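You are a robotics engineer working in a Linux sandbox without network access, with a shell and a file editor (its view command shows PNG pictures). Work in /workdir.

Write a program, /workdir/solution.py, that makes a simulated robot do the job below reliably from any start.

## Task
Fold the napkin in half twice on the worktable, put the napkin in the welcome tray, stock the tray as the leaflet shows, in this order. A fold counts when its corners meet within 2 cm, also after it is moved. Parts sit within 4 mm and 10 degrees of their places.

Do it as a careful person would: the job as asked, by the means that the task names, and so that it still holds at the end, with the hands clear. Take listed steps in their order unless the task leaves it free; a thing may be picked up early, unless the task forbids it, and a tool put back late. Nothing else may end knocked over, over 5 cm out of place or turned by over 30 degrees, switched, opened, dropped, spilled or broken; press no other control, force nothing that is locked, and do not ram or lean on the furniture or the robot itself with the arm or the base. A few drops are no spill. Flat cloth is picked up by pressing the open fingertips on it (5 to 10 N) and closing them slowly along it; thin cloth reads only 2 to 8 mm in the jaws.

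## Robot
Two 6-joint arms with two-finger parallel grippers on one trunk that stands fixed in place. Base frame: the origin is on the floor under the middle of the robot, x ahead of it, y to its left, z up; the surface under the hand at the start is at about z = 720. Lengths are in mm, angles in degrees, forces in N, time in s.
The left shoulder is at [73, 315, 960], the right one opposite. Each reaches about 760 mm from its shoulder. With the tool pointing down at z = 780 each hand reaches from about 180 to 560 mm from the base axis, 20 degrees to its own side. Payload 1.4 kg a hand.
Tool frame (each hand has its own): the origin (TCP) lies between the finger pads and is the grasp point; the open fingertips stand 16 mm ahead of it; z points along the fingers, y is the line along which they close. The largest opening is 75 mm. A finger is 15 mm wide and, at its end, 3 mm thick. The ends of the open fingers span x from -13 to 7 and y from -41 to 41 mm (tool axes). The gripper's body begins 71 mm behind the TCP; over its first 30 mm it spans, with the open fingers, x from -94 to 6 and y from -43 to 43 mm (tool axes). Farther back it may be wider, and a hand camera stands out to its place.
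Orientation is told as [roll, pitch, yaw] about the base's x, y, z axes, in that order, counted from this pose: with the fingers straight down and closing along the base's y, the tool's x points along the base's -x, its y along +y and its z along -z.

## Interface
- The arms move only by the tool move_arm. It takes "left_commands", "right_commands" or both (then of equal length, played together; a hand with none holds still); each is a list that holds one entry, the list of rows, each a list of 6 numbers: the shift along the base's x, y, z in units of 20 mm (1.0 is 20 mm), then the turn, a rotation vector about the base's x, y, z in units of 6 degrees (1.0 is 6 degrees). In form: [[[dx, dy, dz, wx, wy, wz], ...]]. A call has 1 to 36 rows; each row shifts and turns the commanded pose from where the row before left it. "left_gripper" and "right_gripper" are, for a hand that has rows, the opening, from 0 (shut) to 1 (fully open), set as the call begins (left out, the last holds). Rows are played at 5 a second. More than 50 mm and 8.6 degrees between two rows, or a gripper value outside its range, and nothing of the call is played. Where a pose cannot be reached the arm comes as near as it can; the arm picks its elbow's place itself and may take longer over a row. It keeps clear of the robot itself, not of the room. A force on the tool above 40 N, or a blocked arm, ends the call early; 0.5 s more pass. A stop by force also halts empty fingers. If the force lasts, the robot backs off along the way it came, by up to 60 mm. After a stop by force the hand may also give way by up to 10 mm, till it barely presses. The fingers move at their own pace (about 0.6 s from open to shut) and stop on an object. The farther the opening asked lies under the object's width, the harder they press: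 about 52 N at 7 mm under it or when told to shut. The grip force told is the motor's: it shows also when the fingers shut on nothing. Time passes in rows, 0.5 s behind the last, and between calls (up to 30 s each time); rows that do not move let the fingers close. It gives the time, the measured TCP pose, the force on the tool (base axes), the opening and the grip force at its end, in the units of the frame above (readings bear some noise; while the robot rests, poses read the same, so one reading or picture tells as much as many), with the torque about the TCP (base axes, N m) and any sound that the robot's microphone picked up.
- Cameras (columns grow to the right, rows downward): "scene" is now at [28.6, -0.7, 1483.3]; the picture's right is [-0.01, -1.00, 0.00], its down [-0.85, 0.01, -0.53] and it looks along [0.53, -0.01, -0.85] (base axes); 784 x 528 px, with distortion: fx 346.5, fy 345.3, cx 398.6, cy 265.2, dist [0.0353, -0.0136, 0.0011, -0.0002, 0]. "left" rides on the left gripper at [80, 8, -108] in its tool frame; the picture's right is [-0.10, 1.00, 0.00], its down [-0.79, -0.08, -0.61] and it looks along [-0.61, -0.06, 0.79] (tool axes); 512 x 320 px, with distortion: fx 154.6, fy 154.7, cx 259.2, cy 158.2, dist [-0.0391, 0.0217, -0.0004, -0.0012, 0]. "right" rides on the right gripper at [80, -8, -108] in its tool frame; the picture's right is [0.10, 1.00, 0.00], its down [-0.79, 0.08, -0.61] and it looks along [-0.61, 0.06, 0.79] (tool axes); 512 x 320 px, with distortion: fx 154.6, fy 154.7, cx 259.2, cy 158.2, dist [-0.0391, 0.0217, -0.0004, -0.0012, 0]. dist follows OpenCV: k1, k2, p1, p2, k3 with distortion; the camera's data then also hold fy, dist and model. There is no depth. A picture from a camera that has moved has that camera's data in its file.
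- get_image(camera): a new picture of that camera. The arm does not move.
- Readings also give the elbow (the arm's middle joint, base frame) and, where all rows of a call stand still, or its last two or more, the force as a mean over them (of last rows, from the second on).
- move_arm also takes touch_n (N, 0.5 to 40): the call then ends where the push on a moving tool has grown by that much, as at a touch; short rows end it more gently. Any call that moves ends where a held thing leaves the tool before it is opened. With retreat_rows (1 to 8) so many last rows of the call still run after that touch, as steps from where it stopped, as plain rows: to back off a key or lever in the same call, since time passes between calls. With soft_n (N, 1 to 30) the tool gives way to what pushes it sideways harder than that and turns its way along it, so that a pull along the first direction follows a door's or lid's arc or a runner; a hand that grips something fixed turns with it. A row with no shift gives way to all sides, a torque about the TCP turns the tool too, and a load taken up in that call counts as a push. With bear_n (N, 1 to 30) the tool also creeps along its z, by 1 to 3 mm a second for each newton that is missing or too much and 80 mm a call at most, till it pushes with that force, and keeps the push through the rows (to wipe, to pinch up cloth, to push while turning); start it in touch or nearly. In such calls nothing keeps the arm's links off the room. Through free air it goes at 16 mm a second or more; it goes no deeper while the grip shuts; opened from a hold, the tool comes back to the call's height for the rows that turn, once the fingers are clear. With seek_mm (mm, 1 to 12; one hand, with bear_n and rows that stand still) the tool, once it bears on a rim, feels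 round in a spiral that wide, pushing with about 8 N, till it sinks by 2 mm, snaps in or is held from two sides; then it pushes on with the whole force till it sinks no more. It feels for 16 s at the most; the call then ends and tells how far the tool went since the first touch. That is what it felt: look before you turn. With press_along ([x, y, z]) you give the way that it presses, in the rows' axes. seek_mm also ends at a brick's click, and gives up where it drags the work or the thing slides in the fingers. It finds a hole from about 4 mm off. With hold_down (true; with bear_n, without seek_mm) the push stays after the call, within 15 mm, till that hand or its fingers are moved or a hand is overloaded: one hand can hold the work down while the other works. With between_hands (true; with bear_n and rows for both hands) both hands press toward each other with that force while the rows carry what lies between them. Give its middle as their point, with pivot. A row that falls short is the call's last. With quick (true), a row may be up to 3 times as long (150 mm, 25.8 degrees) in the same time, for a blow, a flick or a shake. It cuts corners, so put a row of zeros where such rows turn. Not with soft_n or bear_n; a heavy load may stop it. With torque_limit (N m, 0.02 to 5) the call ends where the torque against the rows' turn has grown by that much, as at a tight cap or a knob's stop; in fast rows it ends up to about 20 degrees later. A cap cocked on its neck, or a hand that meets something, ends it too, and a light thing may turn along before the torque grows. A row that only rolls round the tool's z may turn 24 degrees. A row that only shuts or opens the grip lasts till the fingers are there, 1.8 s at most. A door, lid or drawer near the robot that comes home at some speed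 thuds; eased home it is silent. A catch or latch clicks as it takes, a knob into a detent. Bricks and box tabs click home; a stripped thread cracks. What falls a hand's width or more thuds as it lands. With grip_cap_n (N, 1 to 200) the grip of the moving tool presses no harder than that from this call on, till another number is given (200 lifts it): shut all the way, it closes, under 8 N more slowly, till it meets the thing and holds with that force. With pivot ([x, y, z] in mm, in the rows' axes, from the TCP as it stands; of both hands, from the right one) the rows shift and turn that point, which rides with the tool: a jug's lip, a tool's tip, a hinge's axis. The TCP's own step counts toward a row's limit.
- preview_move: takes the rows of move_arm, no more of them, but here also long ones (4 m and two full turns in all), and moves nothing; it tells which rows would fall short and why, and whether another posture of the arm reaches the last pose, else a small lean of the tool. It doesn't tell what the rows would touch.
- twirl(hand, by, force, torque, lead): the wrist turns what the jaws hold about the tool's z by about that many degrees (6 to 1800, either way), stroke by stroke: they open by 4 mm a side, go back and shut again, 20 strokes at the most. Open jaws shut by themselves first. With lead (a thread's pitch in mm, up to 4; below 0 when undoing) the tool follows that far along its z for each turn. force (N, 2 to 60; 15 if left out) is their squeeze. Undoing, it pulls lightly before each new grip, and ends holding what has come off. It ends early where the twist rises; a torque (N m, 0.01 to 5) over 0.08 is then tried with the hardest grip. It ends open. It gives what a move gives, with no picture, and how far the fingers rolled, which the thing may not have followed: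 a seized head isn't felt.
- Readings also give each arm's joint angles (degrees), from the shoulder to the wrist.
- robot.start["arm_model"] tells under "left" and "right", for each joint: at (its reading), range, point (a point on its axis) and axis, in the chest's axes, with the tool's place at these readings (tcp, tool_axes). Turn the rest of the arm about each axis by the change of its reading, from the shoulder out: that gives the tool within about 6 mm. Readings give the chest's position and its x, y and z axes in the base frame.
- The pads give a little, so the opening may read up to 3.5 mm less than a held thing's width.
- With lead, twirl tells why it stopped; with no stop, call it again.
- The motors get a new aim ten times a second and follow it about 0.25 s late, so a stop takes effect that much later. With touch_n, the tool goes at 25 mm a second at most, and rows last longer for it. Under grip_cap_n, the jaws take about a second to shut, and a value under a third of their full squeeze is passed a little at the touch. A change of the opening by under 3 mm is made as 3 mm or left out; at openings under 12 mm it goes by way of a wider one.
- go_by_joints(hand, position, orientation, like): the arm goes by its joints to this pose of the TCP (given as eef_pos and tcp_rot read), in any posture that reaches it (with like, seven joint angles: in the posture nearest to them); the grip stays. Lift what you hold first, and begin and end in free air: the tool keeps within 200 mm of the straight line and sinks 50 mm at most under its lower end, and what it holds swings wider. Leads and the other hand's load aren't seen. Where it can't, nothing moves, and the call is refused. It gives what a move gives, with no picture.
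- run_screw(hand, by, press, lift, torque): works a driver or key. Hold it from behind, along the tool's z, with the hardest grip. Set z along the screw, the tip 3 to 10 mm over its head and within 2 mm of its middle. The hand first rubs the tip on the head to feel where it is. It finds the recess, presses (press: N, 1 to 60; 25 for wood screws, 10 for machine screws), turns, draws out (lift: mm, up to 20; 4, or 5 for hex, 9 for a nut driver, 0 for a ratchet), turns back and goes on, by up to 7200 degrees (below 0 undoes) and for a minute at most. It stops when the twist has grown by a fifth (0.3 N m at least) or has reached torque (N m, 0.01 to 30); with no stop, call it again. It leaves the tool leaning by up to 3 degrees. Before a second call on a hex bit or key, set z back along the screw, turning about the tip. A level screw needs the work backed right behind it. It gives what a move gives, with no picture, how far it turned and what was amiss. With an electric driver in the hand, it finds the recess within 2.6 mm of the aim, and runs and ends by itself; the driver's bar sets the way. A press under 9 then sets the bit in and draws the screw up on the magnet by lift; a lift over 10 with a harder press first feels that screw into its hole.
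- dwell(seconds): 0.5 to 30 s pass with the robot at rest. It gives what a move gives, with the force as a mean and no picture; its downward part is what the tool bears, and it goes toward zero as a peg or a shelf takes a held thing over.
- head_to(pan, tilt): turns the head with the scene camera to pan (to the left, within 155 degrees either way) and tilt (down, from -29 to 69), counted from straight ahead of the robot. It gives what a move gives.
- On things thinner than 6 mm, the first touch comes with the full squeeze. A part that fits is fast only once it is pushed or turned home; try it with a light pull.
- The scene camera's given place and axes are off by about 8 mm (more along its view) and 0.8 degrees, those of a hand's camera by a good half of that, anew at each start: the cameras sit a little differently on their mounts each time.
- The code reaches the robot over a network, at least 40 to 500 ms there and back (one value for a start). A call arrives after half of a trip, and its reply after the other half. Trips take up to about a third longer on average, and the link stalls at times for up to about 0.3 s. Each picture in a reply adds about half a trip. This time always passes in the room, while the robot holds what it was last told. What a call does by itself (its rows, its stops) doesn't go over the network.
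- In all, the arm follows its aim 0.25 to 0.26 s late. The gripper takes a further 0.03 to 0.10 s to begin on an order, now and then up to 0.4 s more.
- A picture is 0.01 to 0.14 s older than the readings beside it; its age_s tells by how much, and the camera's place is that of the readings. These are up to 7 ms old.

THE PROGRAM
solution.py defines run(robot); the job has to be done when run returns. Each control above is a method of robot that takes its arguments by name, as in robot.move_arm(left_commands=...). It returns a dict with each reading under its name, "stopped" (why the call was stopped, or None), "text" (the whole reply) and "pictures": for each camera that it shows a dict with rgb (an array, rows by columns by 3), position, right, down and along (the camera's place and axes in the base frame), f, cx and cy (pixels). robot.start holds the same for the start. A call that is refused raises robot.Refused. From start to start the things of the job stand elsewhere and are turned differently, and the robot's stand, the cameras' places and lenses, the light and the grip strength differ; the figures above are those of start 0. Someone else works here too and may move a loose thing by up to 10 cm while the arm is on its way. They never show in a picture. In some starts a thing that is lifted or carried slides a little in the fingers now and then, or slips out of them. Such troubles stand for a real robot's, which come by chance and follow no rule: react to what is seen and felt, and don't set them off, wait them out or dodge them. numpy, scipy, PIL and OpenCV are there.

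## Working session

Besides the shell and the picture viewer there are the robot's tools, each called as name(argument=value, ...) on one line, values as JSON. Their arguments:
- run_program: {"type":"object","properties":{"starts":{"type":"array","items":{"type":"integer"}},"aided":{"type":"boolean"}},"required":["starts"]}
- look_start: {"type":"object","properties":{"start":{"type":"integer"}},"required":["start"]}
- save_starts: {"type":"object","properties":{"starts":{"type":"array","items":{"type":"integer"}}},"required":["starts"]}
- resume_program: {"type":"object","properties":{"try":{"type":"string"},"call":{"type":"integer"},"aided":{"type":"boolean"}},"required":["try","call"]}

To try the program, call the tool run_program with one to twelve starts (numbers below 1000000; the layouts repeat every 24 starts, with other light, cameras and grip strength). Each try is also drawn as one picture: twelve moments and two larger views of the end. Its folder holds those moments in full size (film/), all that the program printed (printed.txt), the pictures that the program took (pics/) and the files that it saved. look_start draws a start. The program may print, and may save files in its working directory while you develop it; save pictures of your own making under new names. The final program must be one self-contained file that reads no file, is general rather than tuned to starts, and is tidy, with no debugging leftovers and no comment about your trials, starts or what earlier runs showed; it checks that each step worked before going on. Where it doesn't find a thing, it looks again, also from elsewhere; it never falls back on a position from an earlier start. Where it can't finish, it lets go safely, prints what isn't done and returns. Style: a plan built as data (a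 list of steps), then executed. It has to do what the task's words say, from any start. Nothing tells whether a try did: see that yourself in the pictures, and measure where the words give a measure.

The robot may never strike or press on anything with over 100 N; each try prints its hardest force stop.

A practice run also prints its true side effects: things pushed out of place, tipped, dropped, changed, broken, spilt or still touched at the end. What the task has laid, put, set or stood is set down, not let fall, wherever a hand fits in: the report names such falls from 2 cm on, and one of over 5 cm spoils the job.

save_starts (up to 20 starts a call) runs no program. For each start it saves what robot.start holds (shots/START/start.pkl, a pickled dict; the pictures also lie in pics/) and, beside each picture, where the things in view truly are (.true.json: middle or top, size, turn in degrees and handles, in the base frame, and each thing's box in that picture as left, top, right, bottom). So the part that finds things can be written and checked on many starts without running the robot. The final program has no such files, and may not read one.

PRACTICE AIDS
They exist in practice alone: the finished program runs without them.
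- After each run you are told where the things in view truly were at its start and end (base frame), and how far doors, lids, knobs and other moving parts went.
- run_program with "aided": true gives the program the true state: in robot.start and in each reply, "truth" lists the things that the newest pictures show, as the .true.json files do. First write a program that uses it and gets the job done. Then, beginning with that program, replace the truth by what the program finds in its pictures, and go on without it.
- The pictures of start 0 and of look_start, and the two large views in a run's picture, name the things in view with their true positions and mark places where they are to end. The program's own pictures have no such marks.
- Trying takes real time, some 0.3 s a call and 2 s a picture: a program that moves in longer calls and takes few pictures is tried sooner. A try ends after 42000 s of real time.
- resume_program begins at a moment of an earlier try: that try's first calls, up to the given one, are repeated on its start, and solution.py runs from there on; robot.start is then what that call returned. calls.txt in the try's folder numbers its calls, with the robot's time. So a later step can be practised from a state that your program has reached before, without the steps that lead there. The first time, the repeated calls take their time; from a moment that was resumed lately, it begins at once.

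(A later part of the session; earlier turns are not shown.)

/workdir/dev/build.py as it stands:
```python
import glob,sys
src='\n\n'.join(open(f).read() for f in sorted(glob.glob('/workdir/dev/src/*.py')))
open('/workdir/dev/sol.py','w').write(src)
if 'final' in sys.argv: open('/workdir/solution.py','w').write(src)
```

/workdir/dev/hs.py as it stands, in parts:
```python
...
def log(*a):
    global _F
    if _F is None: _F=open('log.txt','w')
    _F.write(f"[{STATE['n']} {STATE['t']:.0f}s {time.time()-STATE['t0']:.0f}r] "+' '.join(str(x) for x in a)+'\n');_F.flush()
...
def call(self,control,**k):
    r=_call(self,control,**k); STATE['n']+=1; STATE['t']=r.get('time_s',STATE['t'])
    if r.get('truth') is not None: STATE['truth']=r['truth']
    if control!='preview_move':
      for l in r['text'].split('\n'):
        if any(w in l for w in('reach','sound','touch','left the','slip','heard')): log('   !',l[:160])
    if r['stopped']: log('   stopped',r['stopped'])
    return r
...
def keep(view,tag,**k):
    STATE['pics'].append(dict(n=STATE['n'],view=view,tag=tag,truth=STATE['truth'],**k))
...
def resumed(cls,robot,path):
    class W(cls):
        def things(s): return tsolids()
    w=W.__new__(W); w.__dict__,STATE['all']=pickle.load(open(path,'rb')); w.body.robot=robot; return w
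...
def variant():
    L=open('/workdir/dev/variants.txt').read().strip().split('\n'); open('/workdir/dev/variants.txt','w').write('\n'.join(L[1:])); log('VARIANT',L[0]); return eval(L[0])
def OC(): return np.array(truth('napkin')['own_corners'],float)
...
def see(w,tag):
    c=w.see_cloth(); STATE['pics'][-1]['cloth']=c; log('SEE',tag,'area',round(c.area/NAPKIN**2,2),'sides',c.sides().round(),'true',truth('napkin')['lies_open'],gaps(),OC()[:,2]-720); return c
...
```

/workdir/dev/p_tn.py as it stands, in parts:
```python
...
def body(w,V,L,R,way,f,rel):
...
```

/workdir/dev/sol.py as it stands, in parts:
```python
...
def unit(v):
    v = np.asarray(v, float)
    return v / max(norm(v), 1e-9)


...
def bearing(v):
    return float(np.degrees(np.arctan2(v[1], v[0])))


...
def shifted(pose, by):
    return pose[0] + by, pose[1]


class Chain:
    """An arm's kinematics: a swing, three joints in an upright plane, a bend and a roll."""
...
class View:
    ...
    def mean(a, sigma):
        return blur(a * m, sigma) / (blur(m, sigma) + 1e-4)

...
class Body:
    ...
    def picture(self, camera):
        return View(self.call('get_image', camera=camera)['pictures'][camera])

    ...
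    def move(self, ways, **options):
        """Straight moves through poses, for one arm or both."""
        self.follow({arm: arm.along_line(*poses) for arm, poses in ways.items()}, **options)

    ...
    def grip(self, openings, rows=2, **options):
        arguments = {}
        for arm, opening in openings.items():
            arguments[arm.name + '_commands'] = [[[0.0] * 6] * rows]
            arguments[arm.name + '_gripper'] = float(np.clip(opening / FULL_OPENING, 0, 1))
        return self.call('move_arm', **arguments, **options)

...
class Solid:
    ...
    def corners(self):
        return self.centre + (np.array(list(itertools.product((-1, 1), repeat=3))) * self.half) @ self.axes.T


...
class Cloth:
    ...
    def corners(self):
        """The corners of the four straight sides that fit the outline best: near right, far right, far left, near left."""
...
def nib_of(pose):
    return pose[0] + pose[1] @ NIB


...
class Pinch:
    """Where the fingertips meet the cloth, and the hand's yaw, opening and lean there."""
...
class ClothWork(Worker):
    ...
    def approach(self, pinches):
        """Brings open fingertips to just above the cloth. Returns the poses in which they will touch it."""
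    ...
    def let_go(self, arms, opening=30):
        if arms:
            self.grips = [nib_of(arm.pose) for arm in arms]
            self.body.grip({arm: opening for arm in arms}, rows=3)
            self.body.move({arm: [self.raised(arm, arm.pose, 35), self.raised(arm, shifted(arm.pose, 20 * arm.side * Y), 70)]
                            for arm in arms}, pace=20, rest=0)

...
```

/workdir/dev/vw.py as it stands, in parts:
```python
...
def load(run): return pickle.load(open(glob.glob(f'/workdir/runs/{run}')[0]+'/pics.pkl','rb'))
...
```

```bash
cd /workdir/dev; cat src/m_napkin.py | tail -c +29801 | head -c 15000; cat hs.py p_lab2.py
```

```text
"""dev harness: logging wrappers round the built module"""
import sys,pickle,time,os,traceback
sys.path.insert(0,'/workdir/dev')
import sol
from sol import *
np.set_printoptions(precision=1,suppress=True,linewidth=200)
_F=None; STATE=dict(n=0,t=0,truth=None,t0=time.time(),pics=[])
def log(*a):
    global _F
    if _F is None: _F=open('log.txt','w')
    _F.write(f"[{STATE['n']} {STATE['t']:.0f}s {time.time()-STATE['t0']:.0f}r] "+' '.join(str(x) for x in a)+'\n');_F.flush()
_call=Body.call
def call(self,control,**k):
    r=_call(self,control,**k); STATE['n']+=1; STATE['t']=r.get('time_s',STATE['t'])
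    if r.get('truth') is not None: STATE['truth']=r['truth']
    if control!='preview_move':
      for l in r['text'].split('\n'):
        if any(w in l for w in('reach','sound','touch','left the','slip','heard')): log('   !',l[:160])
    if r['stopped']: log('   stopped',r['stopped'])
    return r
Body.call=call
def truth(name):
    T=[t for t in STATE['truth'] or [] if t['name']==name and 'centre' in t]
    return T[0] if T else None
def ypl(R):
    a=Rotation.from_matrix(R@DOWN.T).as_euler('xyz',degrees=True); return np.array([a[2],-a[1],a[0]])
def keep(view,tag,**k):
    STATE['pics'].append(dict(n=STATE['n'],view=view,tag=tag,truth=STATE['truth'],**k))
_look=Body.look
def look(self,arm,*a,**k):
    v=_look(self,arm,*a,**k); fit,w,g,sp=self.last_fit
    log(f'  look {arm.name} fit {fit:.2f} innov',w.p-g.p,np.degrees(turn_of(w.R@g.R.T)),'resid',w.p-v.p,'at',arm.pose[0],ypl(arm.pose[1]),'mount',arm.mount,f'{arm.tip_match:.2f}')
    keep(v,arm.name,pose=arm.pose,read=arm.read,opening=arm.opening,fit=fit,raw=w)
    return v
Body.look=look
def dump(): pickle.dump(STATE['pics'],open('pics.pkl','wb'))
def guarded(f):
    def run(robot):
        if 'arm_model' not in robot.start:
            pass
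        try: f(robot)
        except Exception: log(traceback.format_exc()); print('EXC',traceback.format_exc()[-300:])
        finally: dump()
    return run

def setup(robot):
    """aided dev start: park, level, map in the true frame"""
    b=Body(robot)
    b.play({a:a.along_joints(a.joints(park(a))) for a in b.arms}); b.call('head_to',pan=0,tilt=58)
    head,mid=level_on_table(b.picture('scene'))
    off=flat(mid-[t for t in STATE['truth'] if t['name']=='worktable'][0]['top'][:2]); log('map off',off)
    head=head.moved(-off); M=TableMap(mid-off[:2])
    t=truth('welcome tray'); d=(M.points-t['centre'])@turn(np.radians(t['yaw'])*Z)
    cov=(abs(d[...,0])<140)&(abs(d[...,1])<200); M.add(head,cov)
    return b,head,M,cov
def park(a): return np.array([150,a.side*555,1000.]),tool(a.side*70,10)
def startno(): return int(os.getcwd().split('start')[-1])

def tsolids():
    if STATE.get('sid') is not STATE['all']: STATE['sid']=STATE['all']; STATE['sol']=_tsolids()
    return STATE['sol']
def _tsolids():
    out=[]
    for t in STATE['all']:
        if 'centre' in t and 'size' in t and t['name']!='napkin':
            R=turn(np.radians(t['yaw'])*Z); h=np.array(t['size'])/2; c=np.array(t['centre'])
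            if t.get('tilt',0)>45: h=np.array([h[2],h[2],h[0]]) if 'flask' not in t['name'] else np.array([45,45,20])
            if t['name']=='welcome tray': out+=Tray(c,t['yaw']).solids(); continue
            if 'leaflet' in t['name']: out.append(Solid(c+[50,0,0],R,h-[0,50,0])); continue
            out.append(Solid(c,R,h))
    return out
def aided(cls,robot):
    class W(cls):
        def things(s): return tsolids()
    globals()['W']=W; W.__qualname__='W'; W.__module__='hs'
    w=W(robot); w.park(); w.body.call('head_to',pan=0,tilt=58)
    head,mid=level_on_table(w.body.picture('scene')); STATE['all']=STATE['truth']
    off=flat(mid-[t for t in STATE['truth'] if t['name']=='worktable'][0]['top'][:2]); log('map off',off)
    w.head=head.moved(-off); w.table=M=TableMap(mid-off[:2])
    t=truth('welcome tray'); d=(M.points-t['centre'])@turn(np.radians(t['yaw'])*Z)
    w.covered=(abs(d[...,0])<122)&(abs(d[...,1])<186); M.add(w.head,w.covered)
    w.N=N=np.array(truth('napkin')['centre'])
    for d,z,yaw in [((-90,135),900,25),((-40,135),890,-10),((-100,125),800,-20)]:
        w.travel({a:w.leaned(a,at_height(N+[d[0],a.side*d[1],0],z),tool(-a.side*yaw)) for a in w.arms})
        for a in w.arms: w.look(a)
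    return w
def save(w,name):
    r=w.body.robot; w.body.robot=None; pickle.dump((w.__dict__,STATE['all']),open(name+'.pkl','wb')); w.body.robot=r; log('SAVED',name,'after call',STATE['n'])
def resumed(cls,robot,path):
    class W(cls):
        def things(s): return tsolids()
    w=W.__new__(W); w.__dict__,STATE['all']=pickle.load(open(path,'rb')); w.body.robot=robot; return w
def nap(tag=''):
    t=truth('napkin')
    if t: log('NAP',tag,t['top_z'],t['lies_open'],np.array(t['own_corners']).astype(int).tolist())
    return t
if hasattr(sol,'Worker'):
    _ov=Worker.overview
    def ov(s):
        v=_ov(s); keep(v,'scene'); nap(); return v
    Worker.overview=ov
    _gr=Body.grip
    def gr(s,o,*a,**k):
        r=_gr(s,o,*a,**k); log('  grip',*[f'{x.name} {x.opening} {x.squeeze}N nib {nib_of(x.pose)} {ypl(x.pose[1])} F {x.force}' for x in o]); return r
    Body.grip=gr
def variant():
    L=open('/workdir/dev/variants.txt').read().strip().split('\n'); open('/workdir/dev/variants.txt','w').write('\n'.join(L[1:])); log('VARIANT',L[0]); return eval(L[0])
def OC(): return np.array(truth('napkin')['own_corners'],float)
def gaps():
    oc=OC(); return [round(norm(oc[i]-oc[j])) for i,j in ((0,1),(2,3),(1,2),(3,0),(0,2),(1,3))]
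def hooks(w):
    def hook(tag,pinches=None):
        if tag=='plan':
            STATE['pics'][-1]['poses']=[p.pose for p in pinches.values()]; log('PLAN',[(p.point.round(),round(p.yaw),p.lean) for p in pinches.values()]); return
        log('  ',tag,*[f'{a.name[0]} open {a.opening} nib {nib_of(a.pose)}' for a in w.arms])
        if tag in('hang','over','down'): w.overview(); STATE['pics'][-1]['tag']=tag
        if tag in ('hang',):
            for a in w.arms:
                if a.opening<74 or nib_of(a.pose)[2]<740: keep(w.body.picture(a.name),'h'+tag)
    sol.HOOK=hook
def see(w,tag):
    c=w.see_cloth(); STATE['pics'][-1]['cloth']=c; log('SEE',tag,'area',round(c.area/NAPKIN**2,2),'sides',c.sides().round(),'true',truth('napkin')['lies_open'],gaps(),OC()[:,2]-720); return c
def ccw():
    oc=OC(); oc[:,2]=720; return oc[np.argsort([bearing(p-oc.mean(0)) for p in oc])]

def ttray():
    t=[t for t in STATE['all'] if t['name']=='welcome tray' and 'centre' in t][0]; return Tray(np.array(t['centre']),t['yaw'])
import sys; sys.path.insert(0,'/workdir/dev')
from hs import *
import random
def hk(w):
    def hook(tag,a=None):
        if tag=='plan':
            STATE['pics'][-1]['poses']=[p.pose for p in a.values()]; STATE['pics'][-1]['P']=dict(P); log('PLAN',[(p.point.round(),round(p.yaw),p.lean,p.opening) for p in a.values()]); STATE['P']=a; return
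        if tag=='style': STATE['pics'][-1]['styled']=a; return
        if tag=='note': log('NOTE',a); return
        if tag in('pressed','shut'): log('  ',tag,*[f'{x.name[0]} open {x.opening} off {nib_of(x.pose)-p.point} F {x.force}' for x,p in STATE['P'].items()]); return
        if w.stage and tag in('hang',): w.overview(); STATE['pics'][-1].update(tag='hang',stage=w.stage); log('HANG',w.stage,gaps(),OC()[:,2]-720)
        if w.stage>1 and tag=='down': keep(w.body.picture('right'),'hdown',stage=w.stage); log('DOWN',w.stage,truth('napkin') and gaps())
        if tag=='tent': keep(w.body.picture(list(STATE['P'])[1].name),'htent',stage=w.stage)
    sol.HOOK=hook
def look_at(w,tag):
    c=see(w,tag); STATE['pics'][-1].update(stage=w.stage,what=tag); return c
def from_tray(w):
    A=w.right; oc=OC(); c=oc[oc[:,2].argmax()]; T=ttray(); p=at_height(c+36*unit(flat(T.bed-c)),729)
    for k in range(5):
        Q=w.choose_pinches({A:Pinch(p,bearing(p-A.chain.base),34)},80)
        if Q: break
        p=p+12*unit(flat(T.bed-p))
    way=heading(100); place=w.free_places()[0]; end=place+120*way; start=end-250*way
    w.lay(first([Q and w.plan_lay(Q,[start+380*Z,start+330*Z,(start+end)/2+160*Z,end+5*Z],Y)],'no way from tray'))
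STYLES=[('par',36,6),('par',36,6),('par',26,6),('par',40,-8),('diag',28,6),('diag',28,6),('perp',30,6),('old',50,0)]
def late(): return time.time()-STATE['t0']>LIMIT
def cycle(w,rng):
    P.update(blift=rng.choice([0,0,7]),h=rng.choice([60,70]),wide=rng.choice([2,10]),knee=rng.choice([.72,.85]),shift=rng.choice([10,20]),along=rng.choice([22,36]))
    P['fwd']={60:15,70:21}[P['h']]
    log('CYCLE',{k:P[k] for k in('blift','h','wide','knee','shift','along')}); w.stage=0; best=0; stale=0
    for i in range(9):
        c=look_at(w,'spread')
        if len(w.grips)==2 and (w.lies_open(c) or i>=4 and c.area>.86*NAPKIN**2 and norm(np.subtract(*w.in_order(c)[::3]))>NAPKIN-10 and c.sides().min()>NAPKIN-30): break
        if late(): return
        stale=0 if c.area>best+2500 or c.area>.7*NAPKIN**2 else stale+1; best=max(best,c.area); one=stale==3
        if one: best=0
        P['style'],P['op'],P['out']=rng.choice(STYLES); log('STYLE',P['style'],P['op'],P['out'])
        try: w.spread_once(c,one)
        except Trouble as e: log('TROUBLE',e,[a.opening for a in w.arms])
    else: return
    w.stage=1; w.fold_once(c); c=look_at(w,'fold1')
    try:
        if sorted(gaps())[1]>26: raise Trouble('bad strip')
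        save(w,f'half{STATE["n"]}'); w.stage=2; w.fold_again(c)
    except Trouble as e:
        log('TROUBLE',e); w.stage=0
        if e.args[0][:3] in('bad','the') and 'fingers' not in e.args[0]: w.lay(first(w.unfold_strip(c),'no unfold'))
        return
    c=look_at(w,'fold2')
    if max(gaps())<48 and (rng.random()<.6 or late()):
        save(w,f'quarter{STATE["n"]}'); w.stage=3; w.put_in_tray(c,ttray()); w.park(); w.overview(); STATE['pics'][-1].update(stage=3,what='tray')
        log('SEE tray',gaps(),((OC()-ttray().bed)@ttray().axes).round().tolist()); w.stage=0
        if not late(): from_tray(w)
    elif not late():
        w.stage=0; m=OC().mean(0); w.lay(first(w.unfold_by(at_height(m+42*unit(flat(c.middle-m)),723)),'no unfold'))
LIMIT=2700
@guarded
def run(robot):
    w=aided(NapkinWork,robot); hk(w); rng=random.Random(startno())
    while not late():
        try: cycle(w,rng)
        except Trouble as e: log('TROUBLE',e,traceback.format_exc().split('\n')[-6:-3])
        dump()
```

```bash
cd /workdir/dev; cat src/g_cloth.py | head -c 12000; cat p_p1.py p_pt.py mock.py t31.py t35.py
```

```text
# ---------------------------------------------------------------- seeing the napkin

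NAPKIN = 288.0
CHECK = 27.0


@dataclass
class Bend:
    """A convex bend of an outline: its point, the ways along the outline from it, and its angle."""
    point: np.ndarray
    ahead: np.ndarray
    behind: np.ndarray
    angle: float
    index: int

    @property
    def inward(self):
        return heading(bearing(self.ahead) + self.angle / 2)

    @property
    def hold(self):
        """Where to pinch it, and the hand's yaw."""
        inset = np.clip(19 / np.tan(np.radians(self.angle / 2)), 15, 38)
        return self.point + inset * self.inward, bearing(self.inward)


@dataclass
class Cloth:
    """The napkin's outline on the table, counter-clockwise, a point every two millimetres.

    `weave` holds, for each point, four times the direction of the checks beside it as a complex number.
    """
    outline: np.ndarray
    weave: np.ndarray
    mask: np.ndarray
    points: np.ndarray = None
    redness: np.ndarray = None

    def phase(self, point, across):
        """How far a point lies beyond the middle of the nearest red stripe, counted along `across`."""
        d = self.points - point
        weights = np.exp(-(d @ across / 20) ** 2 / 2 - (d @ np.cross(Z, across) / 25) ** 2 / 2)
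        return -np.angle((weights * self.redness) @ np.exp(2j * np.pi * (d @ across) / CHECK)) * CHECK / (2 * np.pi)

    def on_border(self, points, across):
        """The points moved along `across` onto the nearest border between a red and a white stripe."""
        phases = np.array([self.phase(point, across) for point in points])
        border = np.sign(np.sin(2 * np.pi * phases / CHECK).sum()) * CHECK / 4
        return [point + wrap(border - phase, CHECK) * across for point, phase in zip(points, phases)]

    @property
    def area(self):
        return cv2.contourArea(self.outline[:, :2].astype(np.float32))

    @property
    def middle(self):
        m = cv2.moments(self.outline[:, :2].astype(np.float32))
        return np.array([m['m10'] / m['m00'], m['m01'] / m['m00'], TABLE_Z])

    def corners(self):
        """The corners of the four straight sides that fit the outline best: near right, far right, far left, near left."""
        box = cv2.boxPoints(cv2.minAreaRect(self.outline[:, :2].astype(np.float32))).astype(float)
        box = np.c_[box, np.full(4, TABLE_Z)]
        box = box[np.argsort([bearing(p - box.mean(0)) for p in box])]
        sides = []
        for a, b in zip(box, np.roll(box, -1, axis=0)):
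            u = unit(b - a)
            n = np.cross(Z, u)
            s, d = (self.outline - a) @ u, (self.outline - a) @ n
            near = (np.abs(s / norm(b - a) - 0.5) < 0.42) & (d < 0.4 * np.abs((box - a) @ n).max())
            slope, offset = np.polyfit(s[near], d[near], 1) if near.sum() > 5 else (0, 0)
            sides.append((a + offset * n, u + slope * n))
        return np.array([p + u * np.linalg.lstsq(np.c_[u, -v], q - p, rcond=None)[0][0]
                         for (p, u), (q, v) in zip(sides[-1:] + sides[:-1], sides)])

    def sides(self):
        """The lengths of the right, far, left and near side."""
        corners = self.corners()
        return np.linalg.norm(np.roll(corners, -1, axis=0) - corners, axis=1)

    def bends(self):
        n = 14
        ahead, behind = (np.roll(self.outline, k, axis=0) - self.outline for k in (-n, n))
        angles = np.degrees(np.arctan2(np.cross(ahead, behind)[:, 2], (ahead * behind).sum(1))) % 360
        bends = []
        for i in np.flatnonzero((angles == ndimage.minimum_filter1d(angles, 2 * n + 1, mode='wrap')) & (angles < 165)):
            sides = [self.outline.take(i + way * np.arange(4, 24), axis=0, mode='wrap') for way in (1, -1)]
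            u, v = (unit(side[10:].mean(0) - side[:10].mean(0)) for side in sides)
            along = np.linalg.lstsq(np.c_[u, -v], sides[1].mean(0) - sides[0].mean(0), rcond=None)[0][0]
            tip = sides[0].mean(0) + along * u - self.outline[i]
            bends.append(Bend(self.outline[i] + unit(tip) * min(norm(tip), 6), u, v, (bearing(v) - bearing(u)) % 360, i))
        return [bend for bend in bends if bend.angle < 165]

    def alignment(self, indices, way):
        """How well the checks beside these points of the outline follow a direction, from -1 to 1."""
        return (self.weave.take(indices, mode='wrap') * np.exp(-4j * np.radians(bearing(way)))).real.mean()

    def squareness(self, bend):
        """How much a bend looks like one of the napkin's own corners, from 0 to 1."""
        steps = np.arange(4, 24)
        aligned = min(self.alignment(bend.index + steps, bend.ahead), self.alignment(bend.index - steps, bend.behind))
        return np.clip(aligned / 0.6, 0, 1) * np.clip((35 - abs(bend.angle - 88)) / 20, 0, 1)

    def hems(self):
        """Stretches of the outline between two bends as (merit, start, end). Long, straight ones along the checks are best."""
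        found = []
        for a, b in itertools.permutations(self.bends(), 2):
            chord = b.point - a.point
            part = np.arange(a.index, a.index + (b.index - a.index) % len(self.outline)) % len(self.outline)
            if 110 < norm(chord) < 1.25 * NAPKIN and 2 * len(part) < 1.5 * norm(chord):
                off = np.abs((self.outline[part] - a.point) @ np.cross(Z, unit(chord)))
                merit = norm(chord) * (0.3 + 0.7 * self.alignment(part, chord)) - 2.5 * off.mean()
                merit += sum(50 * self.squareness(bend) - 0.4 * max(bend.angle - 100, 0) for bend in (a, b))
                found.append((merit - 3 * max(norm(chord) - NAPKIN - 14, 0), a, b))
        return sorted(found, key=lambda hem: -hem[0])

    def far_sides(self):
        """For a heap: pairs of bends, far enough apart for two hands, as (merit, right, left). The farthest are best."""
        return [(2 * (a.point[0] + b.point[0]), a, b) for a, b in itertools.permutations(self.bends(), 2)
                if b.point[1] - a.point[1] > 105]


def find_cloth(view, table, ignored, height=TABLE_Z + 3):
    """The largest patch of red and white checks on the table, outside the `ignored` cells."""
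    points = table.points + (height - TABLE_Z) * Z
    uv = view.project(points)
    L = logs(sample(view.rgb.astype(np.float32), uv))
    red, yellow = blur(L[..., 0] - L[..., 1], 0.5), blur(L[..., 1] - L[..., 2], 0.6)
    wood = table.known & view.shows(uv)
    paler = np.median(yellow[wood]) - yellow
    pale = (paler > 0.165) & (L.max(-1) > 3.7) & view.shows(uv) & ~ignored
    checks = shrink(pale & (red > np.median(red[wood]) + 0.3), 1)
    count, labels, stats, _ = cv2.connectedComponentsWithStats(shrink(grow(pale & grow(checks, 15), 1), 2).astype(np.uint8))
    if count < 2 or stats[1:, 4].max() * CELL ** 2 < 6000:
        raise Trouble('the napkin is not seen')
    mask = ndimage.binary_fill_holes(grow(labels == 1 + stats[1:, 4].argmax(), 2) & pale)
    fine = cv2.resize(blur(mask, 0.8), None, fx=2, fy=2) > 0.5
    contour = max(cv2.findContours(fine.astype(np.uint8), cv2.RETR_EXTERNAL, cv2.CHAIN_APPROX_NONE)[0], key=len)[:, 0]
    line = table.low + (contour[:, ::-1] - 0.5) * CELL / 2
    line = ndimage.gaussian_filter1d(line, 1.5, axis=0, mode='wrap')
    if cv2.contourArea(line.astype(np.float32), True) < 0:
        line = line[::-1]
    marks = np.r_[0, np.cumsum(np.linalg.norm(np.diff(line, axis=0), axis=1))]
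    line = resampled(line, marks, np.arange(0, marks[-1], 2))
    cells = tuple(np.clip((line - table.low) / CELL, 0, np.array(mask.shape) - 1).astype(int).T)
    inner = shrink(mask, 1)
    pattern = (red - blur(red * inner, 5) / (blur(inner, 5) + 1e-4)) * inner
    ways, power = np.arange(0, 180, 15), []
    for way in ways:
        phase = points @ heading(way) * 2 * np.pi / CHECK
        power.append(blur(blur(pattern * np.cos(phase), 6) ** 2 + blur(pattern * np.sin(phase), 6) ** 2, 4)[cells])
    weave = np.exp(4j * np.radians(ways)) @ power / (np.sum(power, axis=0) + 1e-9)
    weave /= np.abs(weave) + 0.15
    return Cloth(np.c_[line, np.full(len(line), TABLE_Z)], weave, mask, table.points[inner], pattern[inner])
import sys; sys.path.insert(0,'/workdir/dev')
from hs import *
def pic(w,a,tag='hup'): keep(w.body.picture(a.name),tag)
def by_tip(p,R,op,s=-1): return p-R@np.array([0,s*(op/2+2),16.]),R
def tip(a,s=-1): return a.pose[0]+a.pose[1]@np.array([0,s*(a.opening/2+2),16.])
def fold1(w,C,end):
    a,b,c,d=C; R=a+143*unit(b-a); L=d+143*unit(c-d); u=unit(R-L); P={w.left:Pinch(L+17*u,bearing(u),44),w.right:Pinch(R-17*u,bearing(-u),44)}; apart=norm(P[w.left].grasp-P[w.right].grasp); start=end+195*X
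    w.lay(w.plan_lay(P,[start+175*Z,start+150*Z,end+7*Z],Y,apart+10,[None]))
def fold2(w,V,S,way,f,rel,target):
    """S: closed corner at the right hem; way: along the strip; f: towards the open edge"""
    A,B=w.left,w.right; yaw=bearing(f); op=V['aop']
    p=S+V['ain']*way+(V['adeep']-op/2)*f; pa=by_nib(p,tool(yaw-90,V['alean']))
    w.travel({A:w.raised(A,pa,60)},{A:op}); w.look(A); h={A:shifted(pa,12*Z)}; w.body.move({A:[h[A]]},pace=18); w.body.settle(h,within=1.5,rounds=3)
    w.body.move({A:[shifted(pa,-V['press']*Z)]},pace=8,pressing=True); n0=nib_of(A.pose); log('down',n0-p); pic(w,A)
    w.body.move({A:[shifted(A.pose,V['draw']*f)]},pace=6,pressing=True); log('drawn',nib_of(A.pose)-n0); pic(w,A); rel('drawn')
    w.body.grip({A:0},rows=7,grip_cap_n=60); log('shut',A.opening,nib_of(A.pose)-n0); pic(w,A); rel('ashut')
    pa=by_nib(p,tool(yaw-90,V['alean']+20)); top=shifted(pa,(op/2+V['afwd'])*f+V['ah']*Z); w.body.move({A:[top]},pace=12)
    op=V['op']; T=tool(yaw,0,V['roll']); mid=S+V['at']*f; out=by_tip(mid-22*way+V['z']*Z,T,op); inn=by_tip(mid+V['depth']*way+V['z']*Z,T,op)
    log('gap',w.gap({A:top,B:inn},op))
    w.travel({B:shifted(out,-70*way+50*Z)},{B:op}); w.look(B); w.overview(); rel('lifted')
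    w.body.move({B:[out]},pace=12); w.body.settle({B:out},within=1.5,rounds=3,upright=1); pic(w,B); log('tip',tip(B)-mid)
    w.body.move({B:[inn]},pace=8); pic(w,B); log('tip',tip(B)-mid)
    w.body.move({A:[shifted(pa,V['aback']*f+V['alow']*Z)]},pace=12); w.body.grip({A:20},rows=3); w.body.move({A:[w.raised(A,shifted(A.pose,20*way),50)]},pace=15); w.park(A); pic(w,B); rel('lies')
    w.body.grip({B:0},rows=6,grip_cap_n=60); pic(w,B); s=nib_of(B.pose); rel('shut')
    w.carry([{B:(at_height(s-V['drag']*way,765),T)}],pace=12,loaded=True); w.overview(); rel('drag'); s=nib_of(B.pose)
    e=target()-V['back']*way; stops=[]
    for t in np.linspace(0,1,9)[1:]:
        stops.append({B:(at_height(s+(e-s)*(1-np.cos(np.pi*t))/2,s[2]+(734-s[2])*t+V['h']*np.sin(np.pi*t)),tool(yaw,0,V['roll']-(V['roll']+V['end'])*t))})
    w.carry(stops[:5],pace=15,loaded=True); w.overview(); w.carry(stops[5:],pace=15,loaded=True); w.overview(); rel('end'); pic(w,B); log('end',nib_of(B.pose)-e,ypl(B.pose[1]))
    w.body.grip({B:16},rows=3); pic(w,B); w.body.move({B:[w.raised(B,shifted(B.pose,22*way),10),w.raised(B,shifted(B.pose,35*way),60)]},pace=10)
@guarded
def run(robot):
    V=variant()
    if V['src'].startswith('018'):
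        w=resumed(NapkinWork,robot,f'/workdir/runs/{V["src"]}/flat.pkl'); see(w,'flat'); fold1(w,ccw(),np.array(V['place'])); cl=see(w,'half'); save(w,'half')
    else: w=resumed(NapkinWork,robot,f'/workdir/runs/{V["src"]}/half.pkl'); cl=see(w,'half')
    S,F,G,H=cl.corners(); way=unit(H-S+G-F); f=np.cross(way,Z); C=ccw(); C=C[np.argsort(C[:,1])]; S=S+way*((C[:2].mean(0)-S)@way)
    def rel(tag): log('REL',tag,w.right.opening,((OC()-S)@np.array([way,f,Z]).T).round().astype(int).tolist())
    def target():
        C=ccw(); return C[np.argsort(C[:,1])][2:].mean(0)-(146-V['at'])*f
    rel('start'); fold2(w,V,S,way,f,rel,target); see(w,'fold2'); rel('final'); save(w,'quarter')
import sys; sys.path.insert(0,'/workdir/dev')
from hs import *
def rel(a,tag,way):
    d=(OC()-nib_of(a.pose))@np.array([way,np.cross(Z,way),Z]).T; log('REL',tag,a.opening,d.round().astype(int).tolist())
@guarded
def run(robot):
    V=variant(); w=resumed(NapkinWork,robot,f'/workdir/runs/{V["src"]}/half.pkl'); see(w,'half')
    C=ccw(); C=C[np.argsort(C[:,1])]; R,L=C[:2].mean(0),C[2:].mean(0); way=unit(R-L); f=np.cross(Z,way); a=w.left
    op=V['op']; p=w.choose_pinches({a:Pinch(L+V['inset']*way+V['side']*f,bearing(f),op)},0); w.pinch(p); keep(w.body.picture(a.name),'hup'); w.overview(); rel(a,'up',way)
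    s=p[a].point; e=R-V['back']*way+V['side']*f; stops=[]
    for t in np.linspace(0,1,9)[1:]:
        stops.append({a:(s+(e-s)*(1-np.cos(np.pi*t))/2+(V['h']*np.sin(np.pi*t)+14*t)*Z,tool(p[a].yaw,0,-V['roll']*t))})
    w.carry(stops[:4],pace=18,loaded=True); w.overview(); w.carry(stops[4:],pace=18,loaded=True); w.overview(); rel(a,'end',way); keep(w.body.picture(a.name),'hup'); n=nib_of(a.pose)
    w.body.grip({a:30},rows=3); keep(w.body.picture(a.name),'hup'); w.body.move({a:[shifted(a.pose,12*Z+25*way),shifted(a.pose,60*Z+45*way)]},pace=12)
    see(w,'fold2'); log('REL final',((OC()-n)@np.array([way,np.cross(Z,way),Z]).T).round().astype(int).tolist()); save(w,'quarter')
"""offline kinematic stand-in for the robot"""
import sys,json,pickle; sys.path.insert(0,'/workdir/dev')
import sol
from sol import *
import hs
import traceback
NAMES=['finger']*2*len(FINGER)+['body']*9+['neck','m1','m2','wrist','rod','rod','cam']+['fore']*7
class Mock:
    class Refused(Exception): pass
    def __init__(s,n):
        s.start=pickle.load(open(f'/workdir/shots/{n%24}/start.pkl','rb')); s.arms={k:Arm(k,s.start) for k in('left','right')}
        s.cmd={k:a.read for k,a in s.arms.items()}; s.qc={k:a.q.copy() for k,a in s.arms.items()}; s.open={k:75. for k in s.arms}
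        s.t=0; s.solids=lambda:[]; s.held=1.5; s.reset()
    def reset(s): s.gap=s.room=1e3; s.j3=1e3; s.short=0
    def reply(s,text=''):
        r=dict(stopped=None,text=text,time_s=s.t)
        for k,a in s.arms.items():
            p,R=a.chain.pose(a.q); y=hs.ypl(R); q=np.zeros(7); q[JOINTS]=np.degrees(a.q)
            r.update({k+'_eef_pos':p,k+'_tcp_rot':[y[2],-y[1],y[0]],k+'_joint angles':q,k+'_opening':s.open[k],k+'_finger_force':0,k+'_contact_force':[0,0,0]})
        return r
    def head_to(s,**k): return s.reply()
    def dwell(s,**k): return s.reply()
    def move_arm(s,**k):
        c0=dict(s.cmd); text=''; n=max(len(k.get(a+'_commands',[[]])[0]) for a in s.arms); assert 1<=n<=36; s.t+=n/5+.8
        for h in s.arms:
            if h+'_gripper' in k: s.open[h]=k[h+'_gripper']*75 or s.held
        for i in range(n):
            for h,a in s.arms.items():
                if h+'_commands' not in k: continue
                r=np.array(k[h+'_commands'][0][i]); assert norm(r[:3])<=2.5 and norm(r[3:])<=8.6/6,r
                c=s.cmd[h]=s.cmd[h][0]+20*r[:3],turn(np.radians(6*r[3:]))@s.cmd[h][1]; q=a.chain.solve(c,0)
                if q is None: text='out of reach'; s.short+=1; s.short==1 and print('SHORT',h,i,n,np.degrees(s.qc[h]).round(),c[0].round(),hs.ypl(c[1]).round(),'belief err',s.w and [(x.chain.pose(x.q+x.lag)[0]-c0[h][0]).round() for x in s.w.arms if x.name==h],[f.name for f in traceback.extract_stack() if 'sol.py' in f.filename][-6:-2]); s.cmd[h]=a.chain.pose(s.qc[h]); continue
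                s.qc[h]=q; a.q=np.clip(a.q,q-SLACK,q+SLACK); s.j3=min(s.j3,np.degrees(q[2]))
            S=[a.shape(a.q,s.open[h]) for h,a in s.arms.items()]; g=gap_between(*S); s.near(S)
            if g<s.gap: s.gap=g; a,b=S; D=np.linalg.norm(a[0][:,None]-b[0][None],axis=-1)-a[1][:,None]-b[1][None]; i_,j_=np.unravel_index(D.argmin(),D.shape); s.gapwhy=[NAMES[i_],NAMES[j_],a[0][i_].round()]+[f'{f.name}:{f.lineno}' for f in traceback.extract_stack()][-8:-4]
        return s.reply(text)
    def near(s,S):
        for (c,r),h in zip(S,s.arms):
            for j,x in enumerate(s.solids()):
                d=x.distance(c+max(0,718-c[:,2].min())*Z)-r
                if d.min()<s.room:
                    s.room=d.min(); s.why=f"({h} {NAMES[d.argmin()]} vs {j}@{x.centre.round()} nib {nib_of(s.arms[h].chain.pose(s.arms[h].q)).round()} in {[f.name for f in traceback.extract_stack() if 'sol.py' in f.filename][-7:-3]})"
    def report(s):
        r=f'gap {s.gap:.0f} {s.gapwhy if s.gap<32 else ""} room {s.room:.0f} {s.why if s.room<4 else ""} j3 {s.j3:.0f} short {s.short} t {s.t:.0f}'; s.reset(); return r
def true_things(n):
    T=json.load(open(f'/workdir/shots/{n%24}/pics/000_scene.true.json')); return T if isinstance(T,list) else T['things']
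def worker(cls,n,all_=None):
    hs.log=lambda *a:None
    m=Mock(n); hs.STATE['all']=T=all_ or true_things(n)
    class W(cls):
        def things(s): return hs.tsolids()
        def look(s,arm): pass
    w=W(m); w.table=TableMap(np.array([t for t in T if t['name']=='worktable'][0]['top'][:2])); m.solids=w.solids; m.w=w
    w.covered=np.zeros_like(w.table.known); return w,m
from mock import *
import time,types
np.set_printoptions(precision=0,suppress=True,linewidth=200)
def rect(c,way,long,wide):
    n=np.cross(Z,way); C=[c-way*long/2-n*wide/2,c+way*long/2-n*wide/2,c+way*long/2+n*wide/2,c-way*long/2+n*wide/2]
    O=np.concatenate([np.linspace(a,b,int(norm(a-b)/2),endpoint=False) for a,b in zip(C,C[1:]+C[:1])]); return Cloth(O,np.ones(len(O),complex),None,O,np.ones(len(O)))
def free(w):
    Pt=w.table.points; t=hs.ttray(); S=hs.tsolids()+[Solid(t.centre,t.axes,np.r_[TRAY_HALF,20])]; w.free=np.min([x.distance(Pt+z*Z) for x in S for z in (2,10)],axis=0)>3
def job(n):
    w,m=worker(NapkinWork,n); L=[]
    _l=w.lay
    def lay(l,*a): L.append(l); _l(l,*a)
    w.lay=lay; N=[]; sol.HOOK=lambda t,a=None: t=='note' and N.append(a)
    free(w)
    w.park(); c=w.free_places()[0]; o=f'{n} c {c[:2]}'; cl=rect(c,heading(3*(-1)**n),288,288); w.grips=[c+140*X]
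    t=[t for t in hs.STATE['all'] if t['name']=='welcome tray' and 'top' in t][0]; tray=hs.ttray(); assert norm(tray.bed-t['top'])<2
    for k,f in enumerate((w.fold_once,w.fold_again,lambda cl:w.put_in_tray(cl,tray))):
        t=time.time(); m.reset()
        try:
            f(cl); t1=time.time()-t; R=hs.ypl(w.right.pose[1]); w.park()
            if k<2:
                l=L[-1]; end=at_height(l.slope[-1],720); way=unit(flat(end-l.slope[0])); cl=rect(end-72*way,way,144,288/(k+1))
                o+=f' | w{bearing(way):.0f} f{N[-1][1] if k==0 else [int(p.lean) for p in l.pinches.values()]} {(end-72*way)[:2]} {t1:.0f}s '
            else: o+=f' | {N[-1]} {R} {t1:.0f}s'
            o+=m.report()[:-5] if m.gap<20 or m.room<3 or m.short else ''
        except Trouble as e: o+=f' TROUBLE {e} {time.time()-t:.0f}s'; break
    return o.replace(', ',' ')
from multiprocessing import Pool
if __name__=='__main__': print('\n'.join(Pool(2).map(job,[int(a) for a in sys.argv[1:]],1)))
from vw import *
import os
ims=[]; S=int(os.environ.get('S',150))
for r in sys.argv[2:]:
  for p in load(r):
    if p.get('what') not in sys.argv[1].split(',') and p['tag']+str(p.get('stage')) not in sys.argv[1].split(','): continue
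    v=p['view']; t=tr(p,'napkin')
    if v.rgb.shape[0]>400:
        c=np.array(t['centre']); H=int(os.environ.get('H',190)); im=top(p,c,H,1.0)
        for pose in p.get('poses',[]):
            n=nib_of(pose); f=lambda k:(int(c[1]+H-k[1]),int(c[0]+H-k[0])); cv2.line(im,f(n-25*pose[1][:,1]),f(n+25*pose[1][:,1]),(0,255,0),3)
        lab=f"{r[-3:]} {p['n']} "+(f"{p['cloth'].area/NAPKIN**2:.2f}" if 'cloth' in p else '')
    else: im=cv2.resize(v.rgb[50:270,146:366],(380,380),interpolation=cv2.INTER_CUBIC); lab=f"{r[-3:]} {p['n']}"
    im=cv2.resize(im,(S,S),interpolation=cv2.INTER_AREA); cv2.putText(im,lab,(2,11),0,.4,(0,60,0),1); ims.append(im)
sheet(ims,int(os.environ.get('C',9)))
```

```bash
cd /workdir/runs; for d in 02[4-9]_* 03[0-9]_*; do f=$d/log.txt; [ -f $f ] || continue; v=$(grep -m1 VARIANT $f | sed 's/.*VARIANT//' | tr -d " '" | cut -c1-190); s=$(grep "SEE" $f | tail -1 | sed 's/.*SEE//' | cut -c1-110); echo "$d $v => $s"; done | head -c 9000; cat ../dev/p_sw.py | head -c 2500
```

```text
024_start77  =>  flat area 0.95 sides [279. 270. 281. 291.] true 0.95 [291, 266, 276, 286, 386, 404]
025_start108  =>  fold1 area 0.49 sides [295. 141. 290. 140.] true 0.49 [36, 19, 285, 291, 309, 267]
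026_start136 dict(src=023_start136,kind=ridge,op=75) =>  fold2 area 0.28 sides [138. 174. 165. 135.] true 0.28 [71, 26, 29, 20, 46, 52] [1. 1. 9. 5.]
027_start136 dict(src=019_start136,kind=hem,op=60,inset=(16,16)) =>  half area 0.51 sides [147. 292. 147. 287.] true 0.5 [7, 9, 290, 290, 294, 286] [10.  8.  5. 12.]
028_start136 dict(src=019_start136,op=75,d=27,e=(20,22),m=20) =>  after area 0.39 sides [149. 337. 144. 168.] true 0.4 [16, 8, 220, 235, 228, 227] [ 6. 10.  1.  1.]
029_start136  =>  fold1 area 0.5 sides [295. 143. 285. 144.] true 0.49 [8, 10, 288, 289, 294, 282] [ 2.  3.  4. 11.]
030_start77  =>  fold2 area 0.31 sides [136. 204. 181. 163.] true 0.31 [25, 104, 94, 165, 108, 165] [ 1. 13. 19. 17.]
031_start136 dict(src=019_start136,op=46,inset=14,side=62,back=28,h=105,roll=35) =>  fold2 area 0.22 sides [126. 121. 164. 145.] true 0.23 [22, 4, 29, 18, 22, 28] [10. 12.  1.  1.]
032_start136 dict(src=019_start136,op=46,inset=14,side=28,back=28,h=105,roll=35) =>  fold2 area 0.23 sides [112. 117. 174. 158.] true 0.24 [36, 25, 23, 67, 49, 44] [12. 14.  1.  7.]
033_start136 dict(src=019_start136,kind=reversal,op=46,inset=14,side=66,back=26,draw=21) =>  half area 0.51 sides [147. 292. 147. 287.] true 0.5 [7, 9, 290, 290, 294, 286] [10.  8.  5. 12.]
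034_start136 dict(src=029_start136,kind=tent,h=55) =>  fold2 area 0.26 sides [183. 128. 117. 149.] true 0.24 [23, 26, 28, 25, 42, 4] [ 3. 16.  4. 18.]
035_start136 dict(src=029_start136,inset=14,back=0.2) =>  half area 0.5 sides [295. 143. 284. 144.] true 0.49 [8, 10, 288, 289, 294, 282] [ 2.  3.  4. 11.]
036_start136 dict(src=019_start136,pw=20,d=48,op=50,roll=50,at=52,depth=24,land=72,h=70,end=10) =>  fold2 area 0.34 sides [184. 219. 127. 156.] true 0.33 [205, 10, 201, 23, 18, 196] [10.  1.  5. 13.]
037_start136 dict(src=018_start136,place=[270,-25,720.],aop=36,ain=22,adeep=28,alean=20,press=12,draw=17,afwd=10,ah=75,aback=10,alow=25,op=32,roll=55,at=74,z=3,depth=24,drag=40,back=16,h=65,end=10) =>  fold2 area 0.24 sides [150. 138. 134. 140.] true 0.24 [4, 60, 53, 26, 54, 29] [1. 1. 2. 3.]
038_start136 dict(src=029_start136,aop=44,ain=15,bop=36,bin=17,z=9,press=16,h=65,fwd=10,lean=36,side=1,end=50,slack=2) =>  fold2 area 0.27 sides [139. 151. 157. 151.] true 0.26 [28, 5, 36, 26, 27, 35] [1. 1. 1. 6.]
039_start18  => 
import sys; sys.path.insert(0,'/workdir/dev')
from hs import *
def trial(w,wishes,op,steps=(),tag=''):
    P={a:w.choose_pinches({a:x},op,10)[a] for a,x in wishes.items()}; log('PLAN',tag,[(p.point.round(),round(p.yaw),p.lean) for p in P.values()])
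    poses=w.approach(P,op)
    depths={a:np.clip(18*(norm(flat(p[0])-a.chain.base)/430)**1.5,12,24) for a,p in poses.items()}
    w.body.move({a:[shifted(p,-depths[a]*Z)] for a,p in poses.items()},pace=10,pressing=True)
    def pics(t):
        for a in P: keep(w.body.picture(a.name),'h'+t)
    pics('pressed')
    for s in steps: w.body.grip({a:s for a in P},rows=4,grip_cap_n=60); pics('step')
    w.body.grip({a:0 for a in P},rows=8,grip_cap_n=60)
    w.body.move({a:[w.raised(a,p,25),w.raised(a,p,70)] for a,p in poses.items()},pace=15); pics('up'); w.overview()
    for a in P:
        d=(OC()-nib_of(a.pose))@a.pose[1]; log('HELD',a.name,a.opening,[(i,d[i].round().tolist()) for i in np.argsort(np.linalg.norm(d,axis=1))[:2]])
    w.body.move({a:[shifted(p,6*Z)] for a,p in poses.items()},pace=15); w.let_go(P)
@guarded
def run(robot):
    V=variant(); w=resumed(NapkinWork,robot,f'/workdir/runs/{V["src"]}/half.pkl'); see(w,'half')
    def cs():
        C=ccw(); C=C[np.argsort(C[:,1])]; R,L=C[:2].mean(0),C[2:].mean(0); u=unit(L-R); return L,R,u,np.cross(u,Z)
    L,R,u,f=cs()
    trial(w,{w.left:(L+V['d']*unit(f-u),bearing(f-u)),w.right:(R+V['e'][0]*u+V['e'][1]*f,bearing(f))},V['op'],(45,25),'corners'); see(w,'after')
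    L,R,u,f=cs()
    trial(w,{w.right:((L+R)/2+V['m']*f,bearing(u))},V['op'],(45,25),'mid'); see(w,'after')
```

```bash
cd /workdir/runs; grep -h "SAVED\|SEE" 037_start136/log.txt 019_start136/log.txt 029_start136/log.txt | cut -c1-200; ls 037_start136 019_start136 029_start136 | tr '\n' ' '; wc -l 037_start136/calls.txt 019_start136/calls.txt 029_start136/calls.txt; sed -n '74,79p' 037_start136/calls.txt | cut -c1-120; head -3 037_start136/calls.txt | cut -c1-120; ls ../shots | tr '\n' ' '
```

```text
[1 0s 2r] SEE flat area 0.94 sides [280. 270. 278. 289.] true 0.94 [282, 281, 269, 292, 401, 394] [ 1.  1. 11.  4.]
[19 187s 118r] SEE half area 0.48 sides [140. 285. 140. 288.] true 0.5 [4, 9, 287, 292, 290, 289] [1. 1. 9. 1.]
[19 187s 118r] SAVED half after call 19
[63 270s 377r] SEE fold2 area 0.24 sides [150. 138. 134. 140.] true 0.24 [4, 60, 53, 26, 54, 29] [1. 1. 2. 3.]
[63 270s 377r] SAVED quarter after call 63
[1 0s 398r] SEE flat area 0.94 sides [280. 270. 278. 289.] true 0.94 [282, 281, 269, 292, 401, 394]
[21 186s 537r] SEE fold1 area 0.51 sides [147. 293. 147. 287.] true 0.5 [7, 9, 290, 290, 294, 286]
[21 186s 537r] SAVED half after call 21
[1 0s 2r] SEE flat area 0.94 sides [280. 270. 278. 289.] true 0.94 [282, 281, 269, 292, 401, 394] [ 1.  1. 11.  4.]
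[22 191s 157r] SEE fold1 area 0.5 sides [295. 143. 285. 144.] true 0.49 [8, 10, 288, 289, 294, 282] [ 2.  3.  4. 11.]
[22 191s 157r] SAVED half after call 22
019_start136: calls.txt film film.png half.pkl log.txt pics pics.pkl printed.txt solution.py  029_start136: calls.txt film film.png half.pkl log.txt pics pics.pkl printed.txt solution.py  037_start136: calls.txt film film.png half.pkl log.txt pics pics.pkl printed.txt quarter.pkl solution.py  120 037_start136/calls.txt
  78 019_start136/calls.txt
  88 029_start136/calls.txt
 286 total
74 179.5 s move_arm
75 187.2 s move_arm
76 187.4 s get_image
77 192.3 s move_arm
78 196.7 s move_arm
79 196.8 s get_image
1 4.3 s move_arm
2 5.5 s head_to
3 5.7 s get_image
0 1 10 11 12 13 14 15 16 17 18 19 2 20 21 22 23 24 25 26 27 28 29 3 30 31 32 33 34 35 36 37 38 39 4 40 41 42 43 5 6 7 8 9 
```

save_starts(starts=[136])

```text
shots/136: start.pkl, pics/000_scene.true.json, pics/000_right.true.json, pics/000_left.true.json
```

```bash
cd /workdir/dev; cat >> hs.py <<'E'
def old_resumed(cls,robot,path,start):
    w=resumed(cls,robot,path); s=pickle.load(open(f'/workdir/shots/{start}/start.pkl','rb'))
    for a in w.arms:
        a.chain=Chain(s['arm_model'][a.name],np.array(s['chest position'])); a.weights=None
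    w.body.call('dwell',seconds=.5); return w
E
cat > p_d1.py <<'E'
import sys; sys.path.insert(0,'/workdir/dev')
from hs import *
def trial(w,p,yaw,F,op,cap,bear,lean=10):
    a=w.right; Q={a:Pinch(p,yaw,op,lean)}; poses=w.approach(Q)
    w.body.move({a:[shifted(poses[a],-2*Z)]},pace=8,rest=3,push=-F*Z,pressing=True); keep(w.body.picture(a.name),'h'); n=nib_of(a.pose)-p; f=a.force
    k=dict(bear_n=bear) if bear else {}
    if cap==0:
        for o in np.arange(op-6,10,-6): w.body.grip({a:o},rows=1,**k)
    w.body.grip({a:0},rows=8 if cap!=6 else 16,grip_cap_n=cap or 60,**k); o1=a.opening; w.body.grip({a:0},rows=4,grip_cap_n=60)
    w.body.move({a:[shifted(poses[a],50*Z)]},pace=12); keep(w.body.picture(a.name),'h'); log('RES',F,op,cap,bear,'off',n,'F',f,'open',o1,a.opening,OC()[:,2]-720)
    w.body.move({a:[shifted(poses[a],8*Z)]},pace=12); w.let_go([a],op)
@guarded
def run(robot):
    V=variant(); w=old_resumed(NapkinWork,robot,'/workdir/runs/037_start136/half.pkl',136)
    for y,(i,F,op,cap,bear) in zip((-80,80,0),V):
        c=see(w,'half'); S,A,B,H=c.corners(); u=unit(B-A); f=np.cross(u,Z); m=(A+B)/2+y*u
        near=c.outline[(abs((c.outline-m)@u)<10)&(abs((c.outline-m)@f)<40)]; m=m+f*np.mean((near-m)@f)
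        trial(w,m-i*f,bearing(f),F,op,cap,bear)
E
cat > variants.txt <<'E'
[(14,22,60,60,0),(14,8,60,6,10),(14,12,75,0,20)]
[(2,8,60,60,0),(2,20,60,60,20),(-3,10,60,60,0)]
E
python build.py; cp p_d1.py ../solution.py
```

```text
(no output)
```

resume_program(try="037_start136", call=76, aided=true)

```text
start 136: the program ran to its end; ended at 293 s after 57 calls; force stops 0; side effects: none; picture: runs/043_start136/film.png
truly, at the start (base frame, mm): napkin middle [407.0, 40.0, 742.0], its own corners [[412.0, 38.0, 720.0], [453.0, -40.0, 725.0], [351.0, 6.0, 721.0], [414.0, 132.0, 721.0]], 20% lying open; worktable top [610.0, -5.0, 720.0], turned -90.0 degrees; welcome tray top [545.0, -390.0, 726.0], turned 104.0 degrees; welcome tray middle [483.0, -405.0, 734.0], turned 104.0 degrees; schnapps flask middle [539.0, 496.0, 740.0], turned 2.0 degrees; cranberry jam jar middle [551.0, 266.0, 753.0], turned 166.0 degrees; apricot jam jar middle [261.0, 265.0, 753.0], turned -21.0 degrees; little honey jar middle [445.0, 290.0, 753.0], turned -90.0 degrees; pewter cup middle [278.0, 411.0, 751.0], turned 143.0 degrees; pewter cup middle [370.0, 370.0, 751.0], turned -90.0 degrees; souvenir cow bell middle [370.0, 290.0, 757.0], turned -90.0 degrees; wooden heart middle [267.0, 329.0, 759.0], turned -140.0 degrees; pantry board middle [410.0, 330.0, 724.0], turned -90.0 degrees
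truly, at the end (base frame, mm): napkin middle [375.0, -5.0, 727.0], its own corners [[453.0, 91.0, 721.0], [462.0, 74.0, 721.0], [469.0, -84.0, 727.0], [450.0, -75.0, 721.0]], 41% lying open; worktable top [610.0, -5.0, 720.0], turned -90.0 degrees; welcome tray top [545.0, -390.0, 726.0], turned 104.0 degrees; welcome tray middle [483.0, -405.0, 734.0], turned 104.0 degrees; schnapps flask middle [539.0, 496.0, 740.0], turned 2.0 degrees; cranberry jam jar middle [551.0, 266.0, 753.0], turned 166.0 degrees; apricot jam jar middle [261.0, 265.0, 753.0], turned -21.0 degrees; little honey jar middle [445.0, 290.0, 753.0], turned -90.0 degrees; pewter cup middle [278.0, 411.0, 751.0], turned 143.0 degrees; pewter cup middle [370.0, 370.0, 751.0], turned -90.0 degrees; souvenir cow bell middle [370.0, 290.0, 757.0], turned -90.0 degrees; wooden heart middle [267.0, 329.0, 759.0], turned -140.0 degrees; welcome tray leaflet middle [719.0, 55.0, 853.0], turned -87.0 degrees; pantry board middle [410.0, 330.0, 724.0], turned -90.0 degrees
```

resume_program(try="037_start136", call=76, aided=true)

```text
start 136: the program ran to its end; ended at 291 s after 50 calls; force stops 0; side effects: none; picture: runs/044_start136/film.png
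truly, at the start (base frame, mm): napkin middle [407.0, 40.0, 742.0], its own corners [[412.0, 38.0, 720.0], [453.0, -40.0, 725.0], [351.0, 6.0, 721.0], [414.0, 132.0, 721.0]], 20% lying open; worktable top [610.0, -5.0, 720.0], turned -90.0 degrees; welcome tray top [545.0, -390.0, 726.0], turned 104.0 degrees; welcome tray middle [483.0, -405.0, 734.0], turned 104.0 degrees; schnapps flask middle [539.0, 496.0, 740.0], turned 2.0 degrees; cranberry jam jar middle [551.0, 266.0, 753.0], turned 166.0 degrees; apricot jam jar middle [261.0, 265.0, 753.0], turned -21.0 degrees; little honey jar middle [445.0, 290.0, 753.0], turned -90.0 degrees; pewter cup middle [278.0, 411.0, 751.0], turned 143.0 degrees; pewter cup middle [370.0, 370.0, 751.0], turned -90.0 degrees; souvenir cow bell middle [370.0, 290.0, 757.0], turned -90.0 degrees; wooden heart middle [267.0, 329.0, 759.0], turned -140.0 degrees; pantry board middle [410.0, 330.0, 724.0], turned -90.0 degrees
truly, at the end (base frame, mm): napkin middle [365.0, -17.0, 726.0], its own corners [[437.0, 94.0, 725.0], [447.0, 66.0, 721.0], [460.0, -98.0, 727.0], [447.0, -116.0, 721.0]], 42% lying open; worktable top [610.0, -5.0, 720.0], turned -90.0 degrees; welcome tray top [545.0, -390.0, 726.0], turned 104.0 degrees; welcome tray middle [483.0, -405.0, 734.0], turned 104.0 degrees; schnapps flask middle [539.0, 496.0, 740.0], turned 2.0 degrees; cranberry jam jar middle [551.0, 266.0, 753.0], turned 166.0 degrees; apricot jam jar middle [261.0, 265.0, 753.0], turned -21.0 degrees; little honey jar middle [445.0, 290.0, 753.0], turned -90.0 degrees; pewter cup middle [278.0, 411.0, 751.0], turned 143.0 degrees; pewter cup middle [370.0, 370.0, 751.0], turned -90.0 degrees; souvenir cow bell middle [370.0, 290.0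, 757.0], turned -90.0 degrees; wooden heart middle [267.0, 329.0, 759.0], turned -140.0 degrees; welcome tray leaflet middle [719.0, 55.0, 853.0], turned -87.0 degrees; pantry board middle [410.0, 330.0, 724.0], turned -90.0 degrees
```

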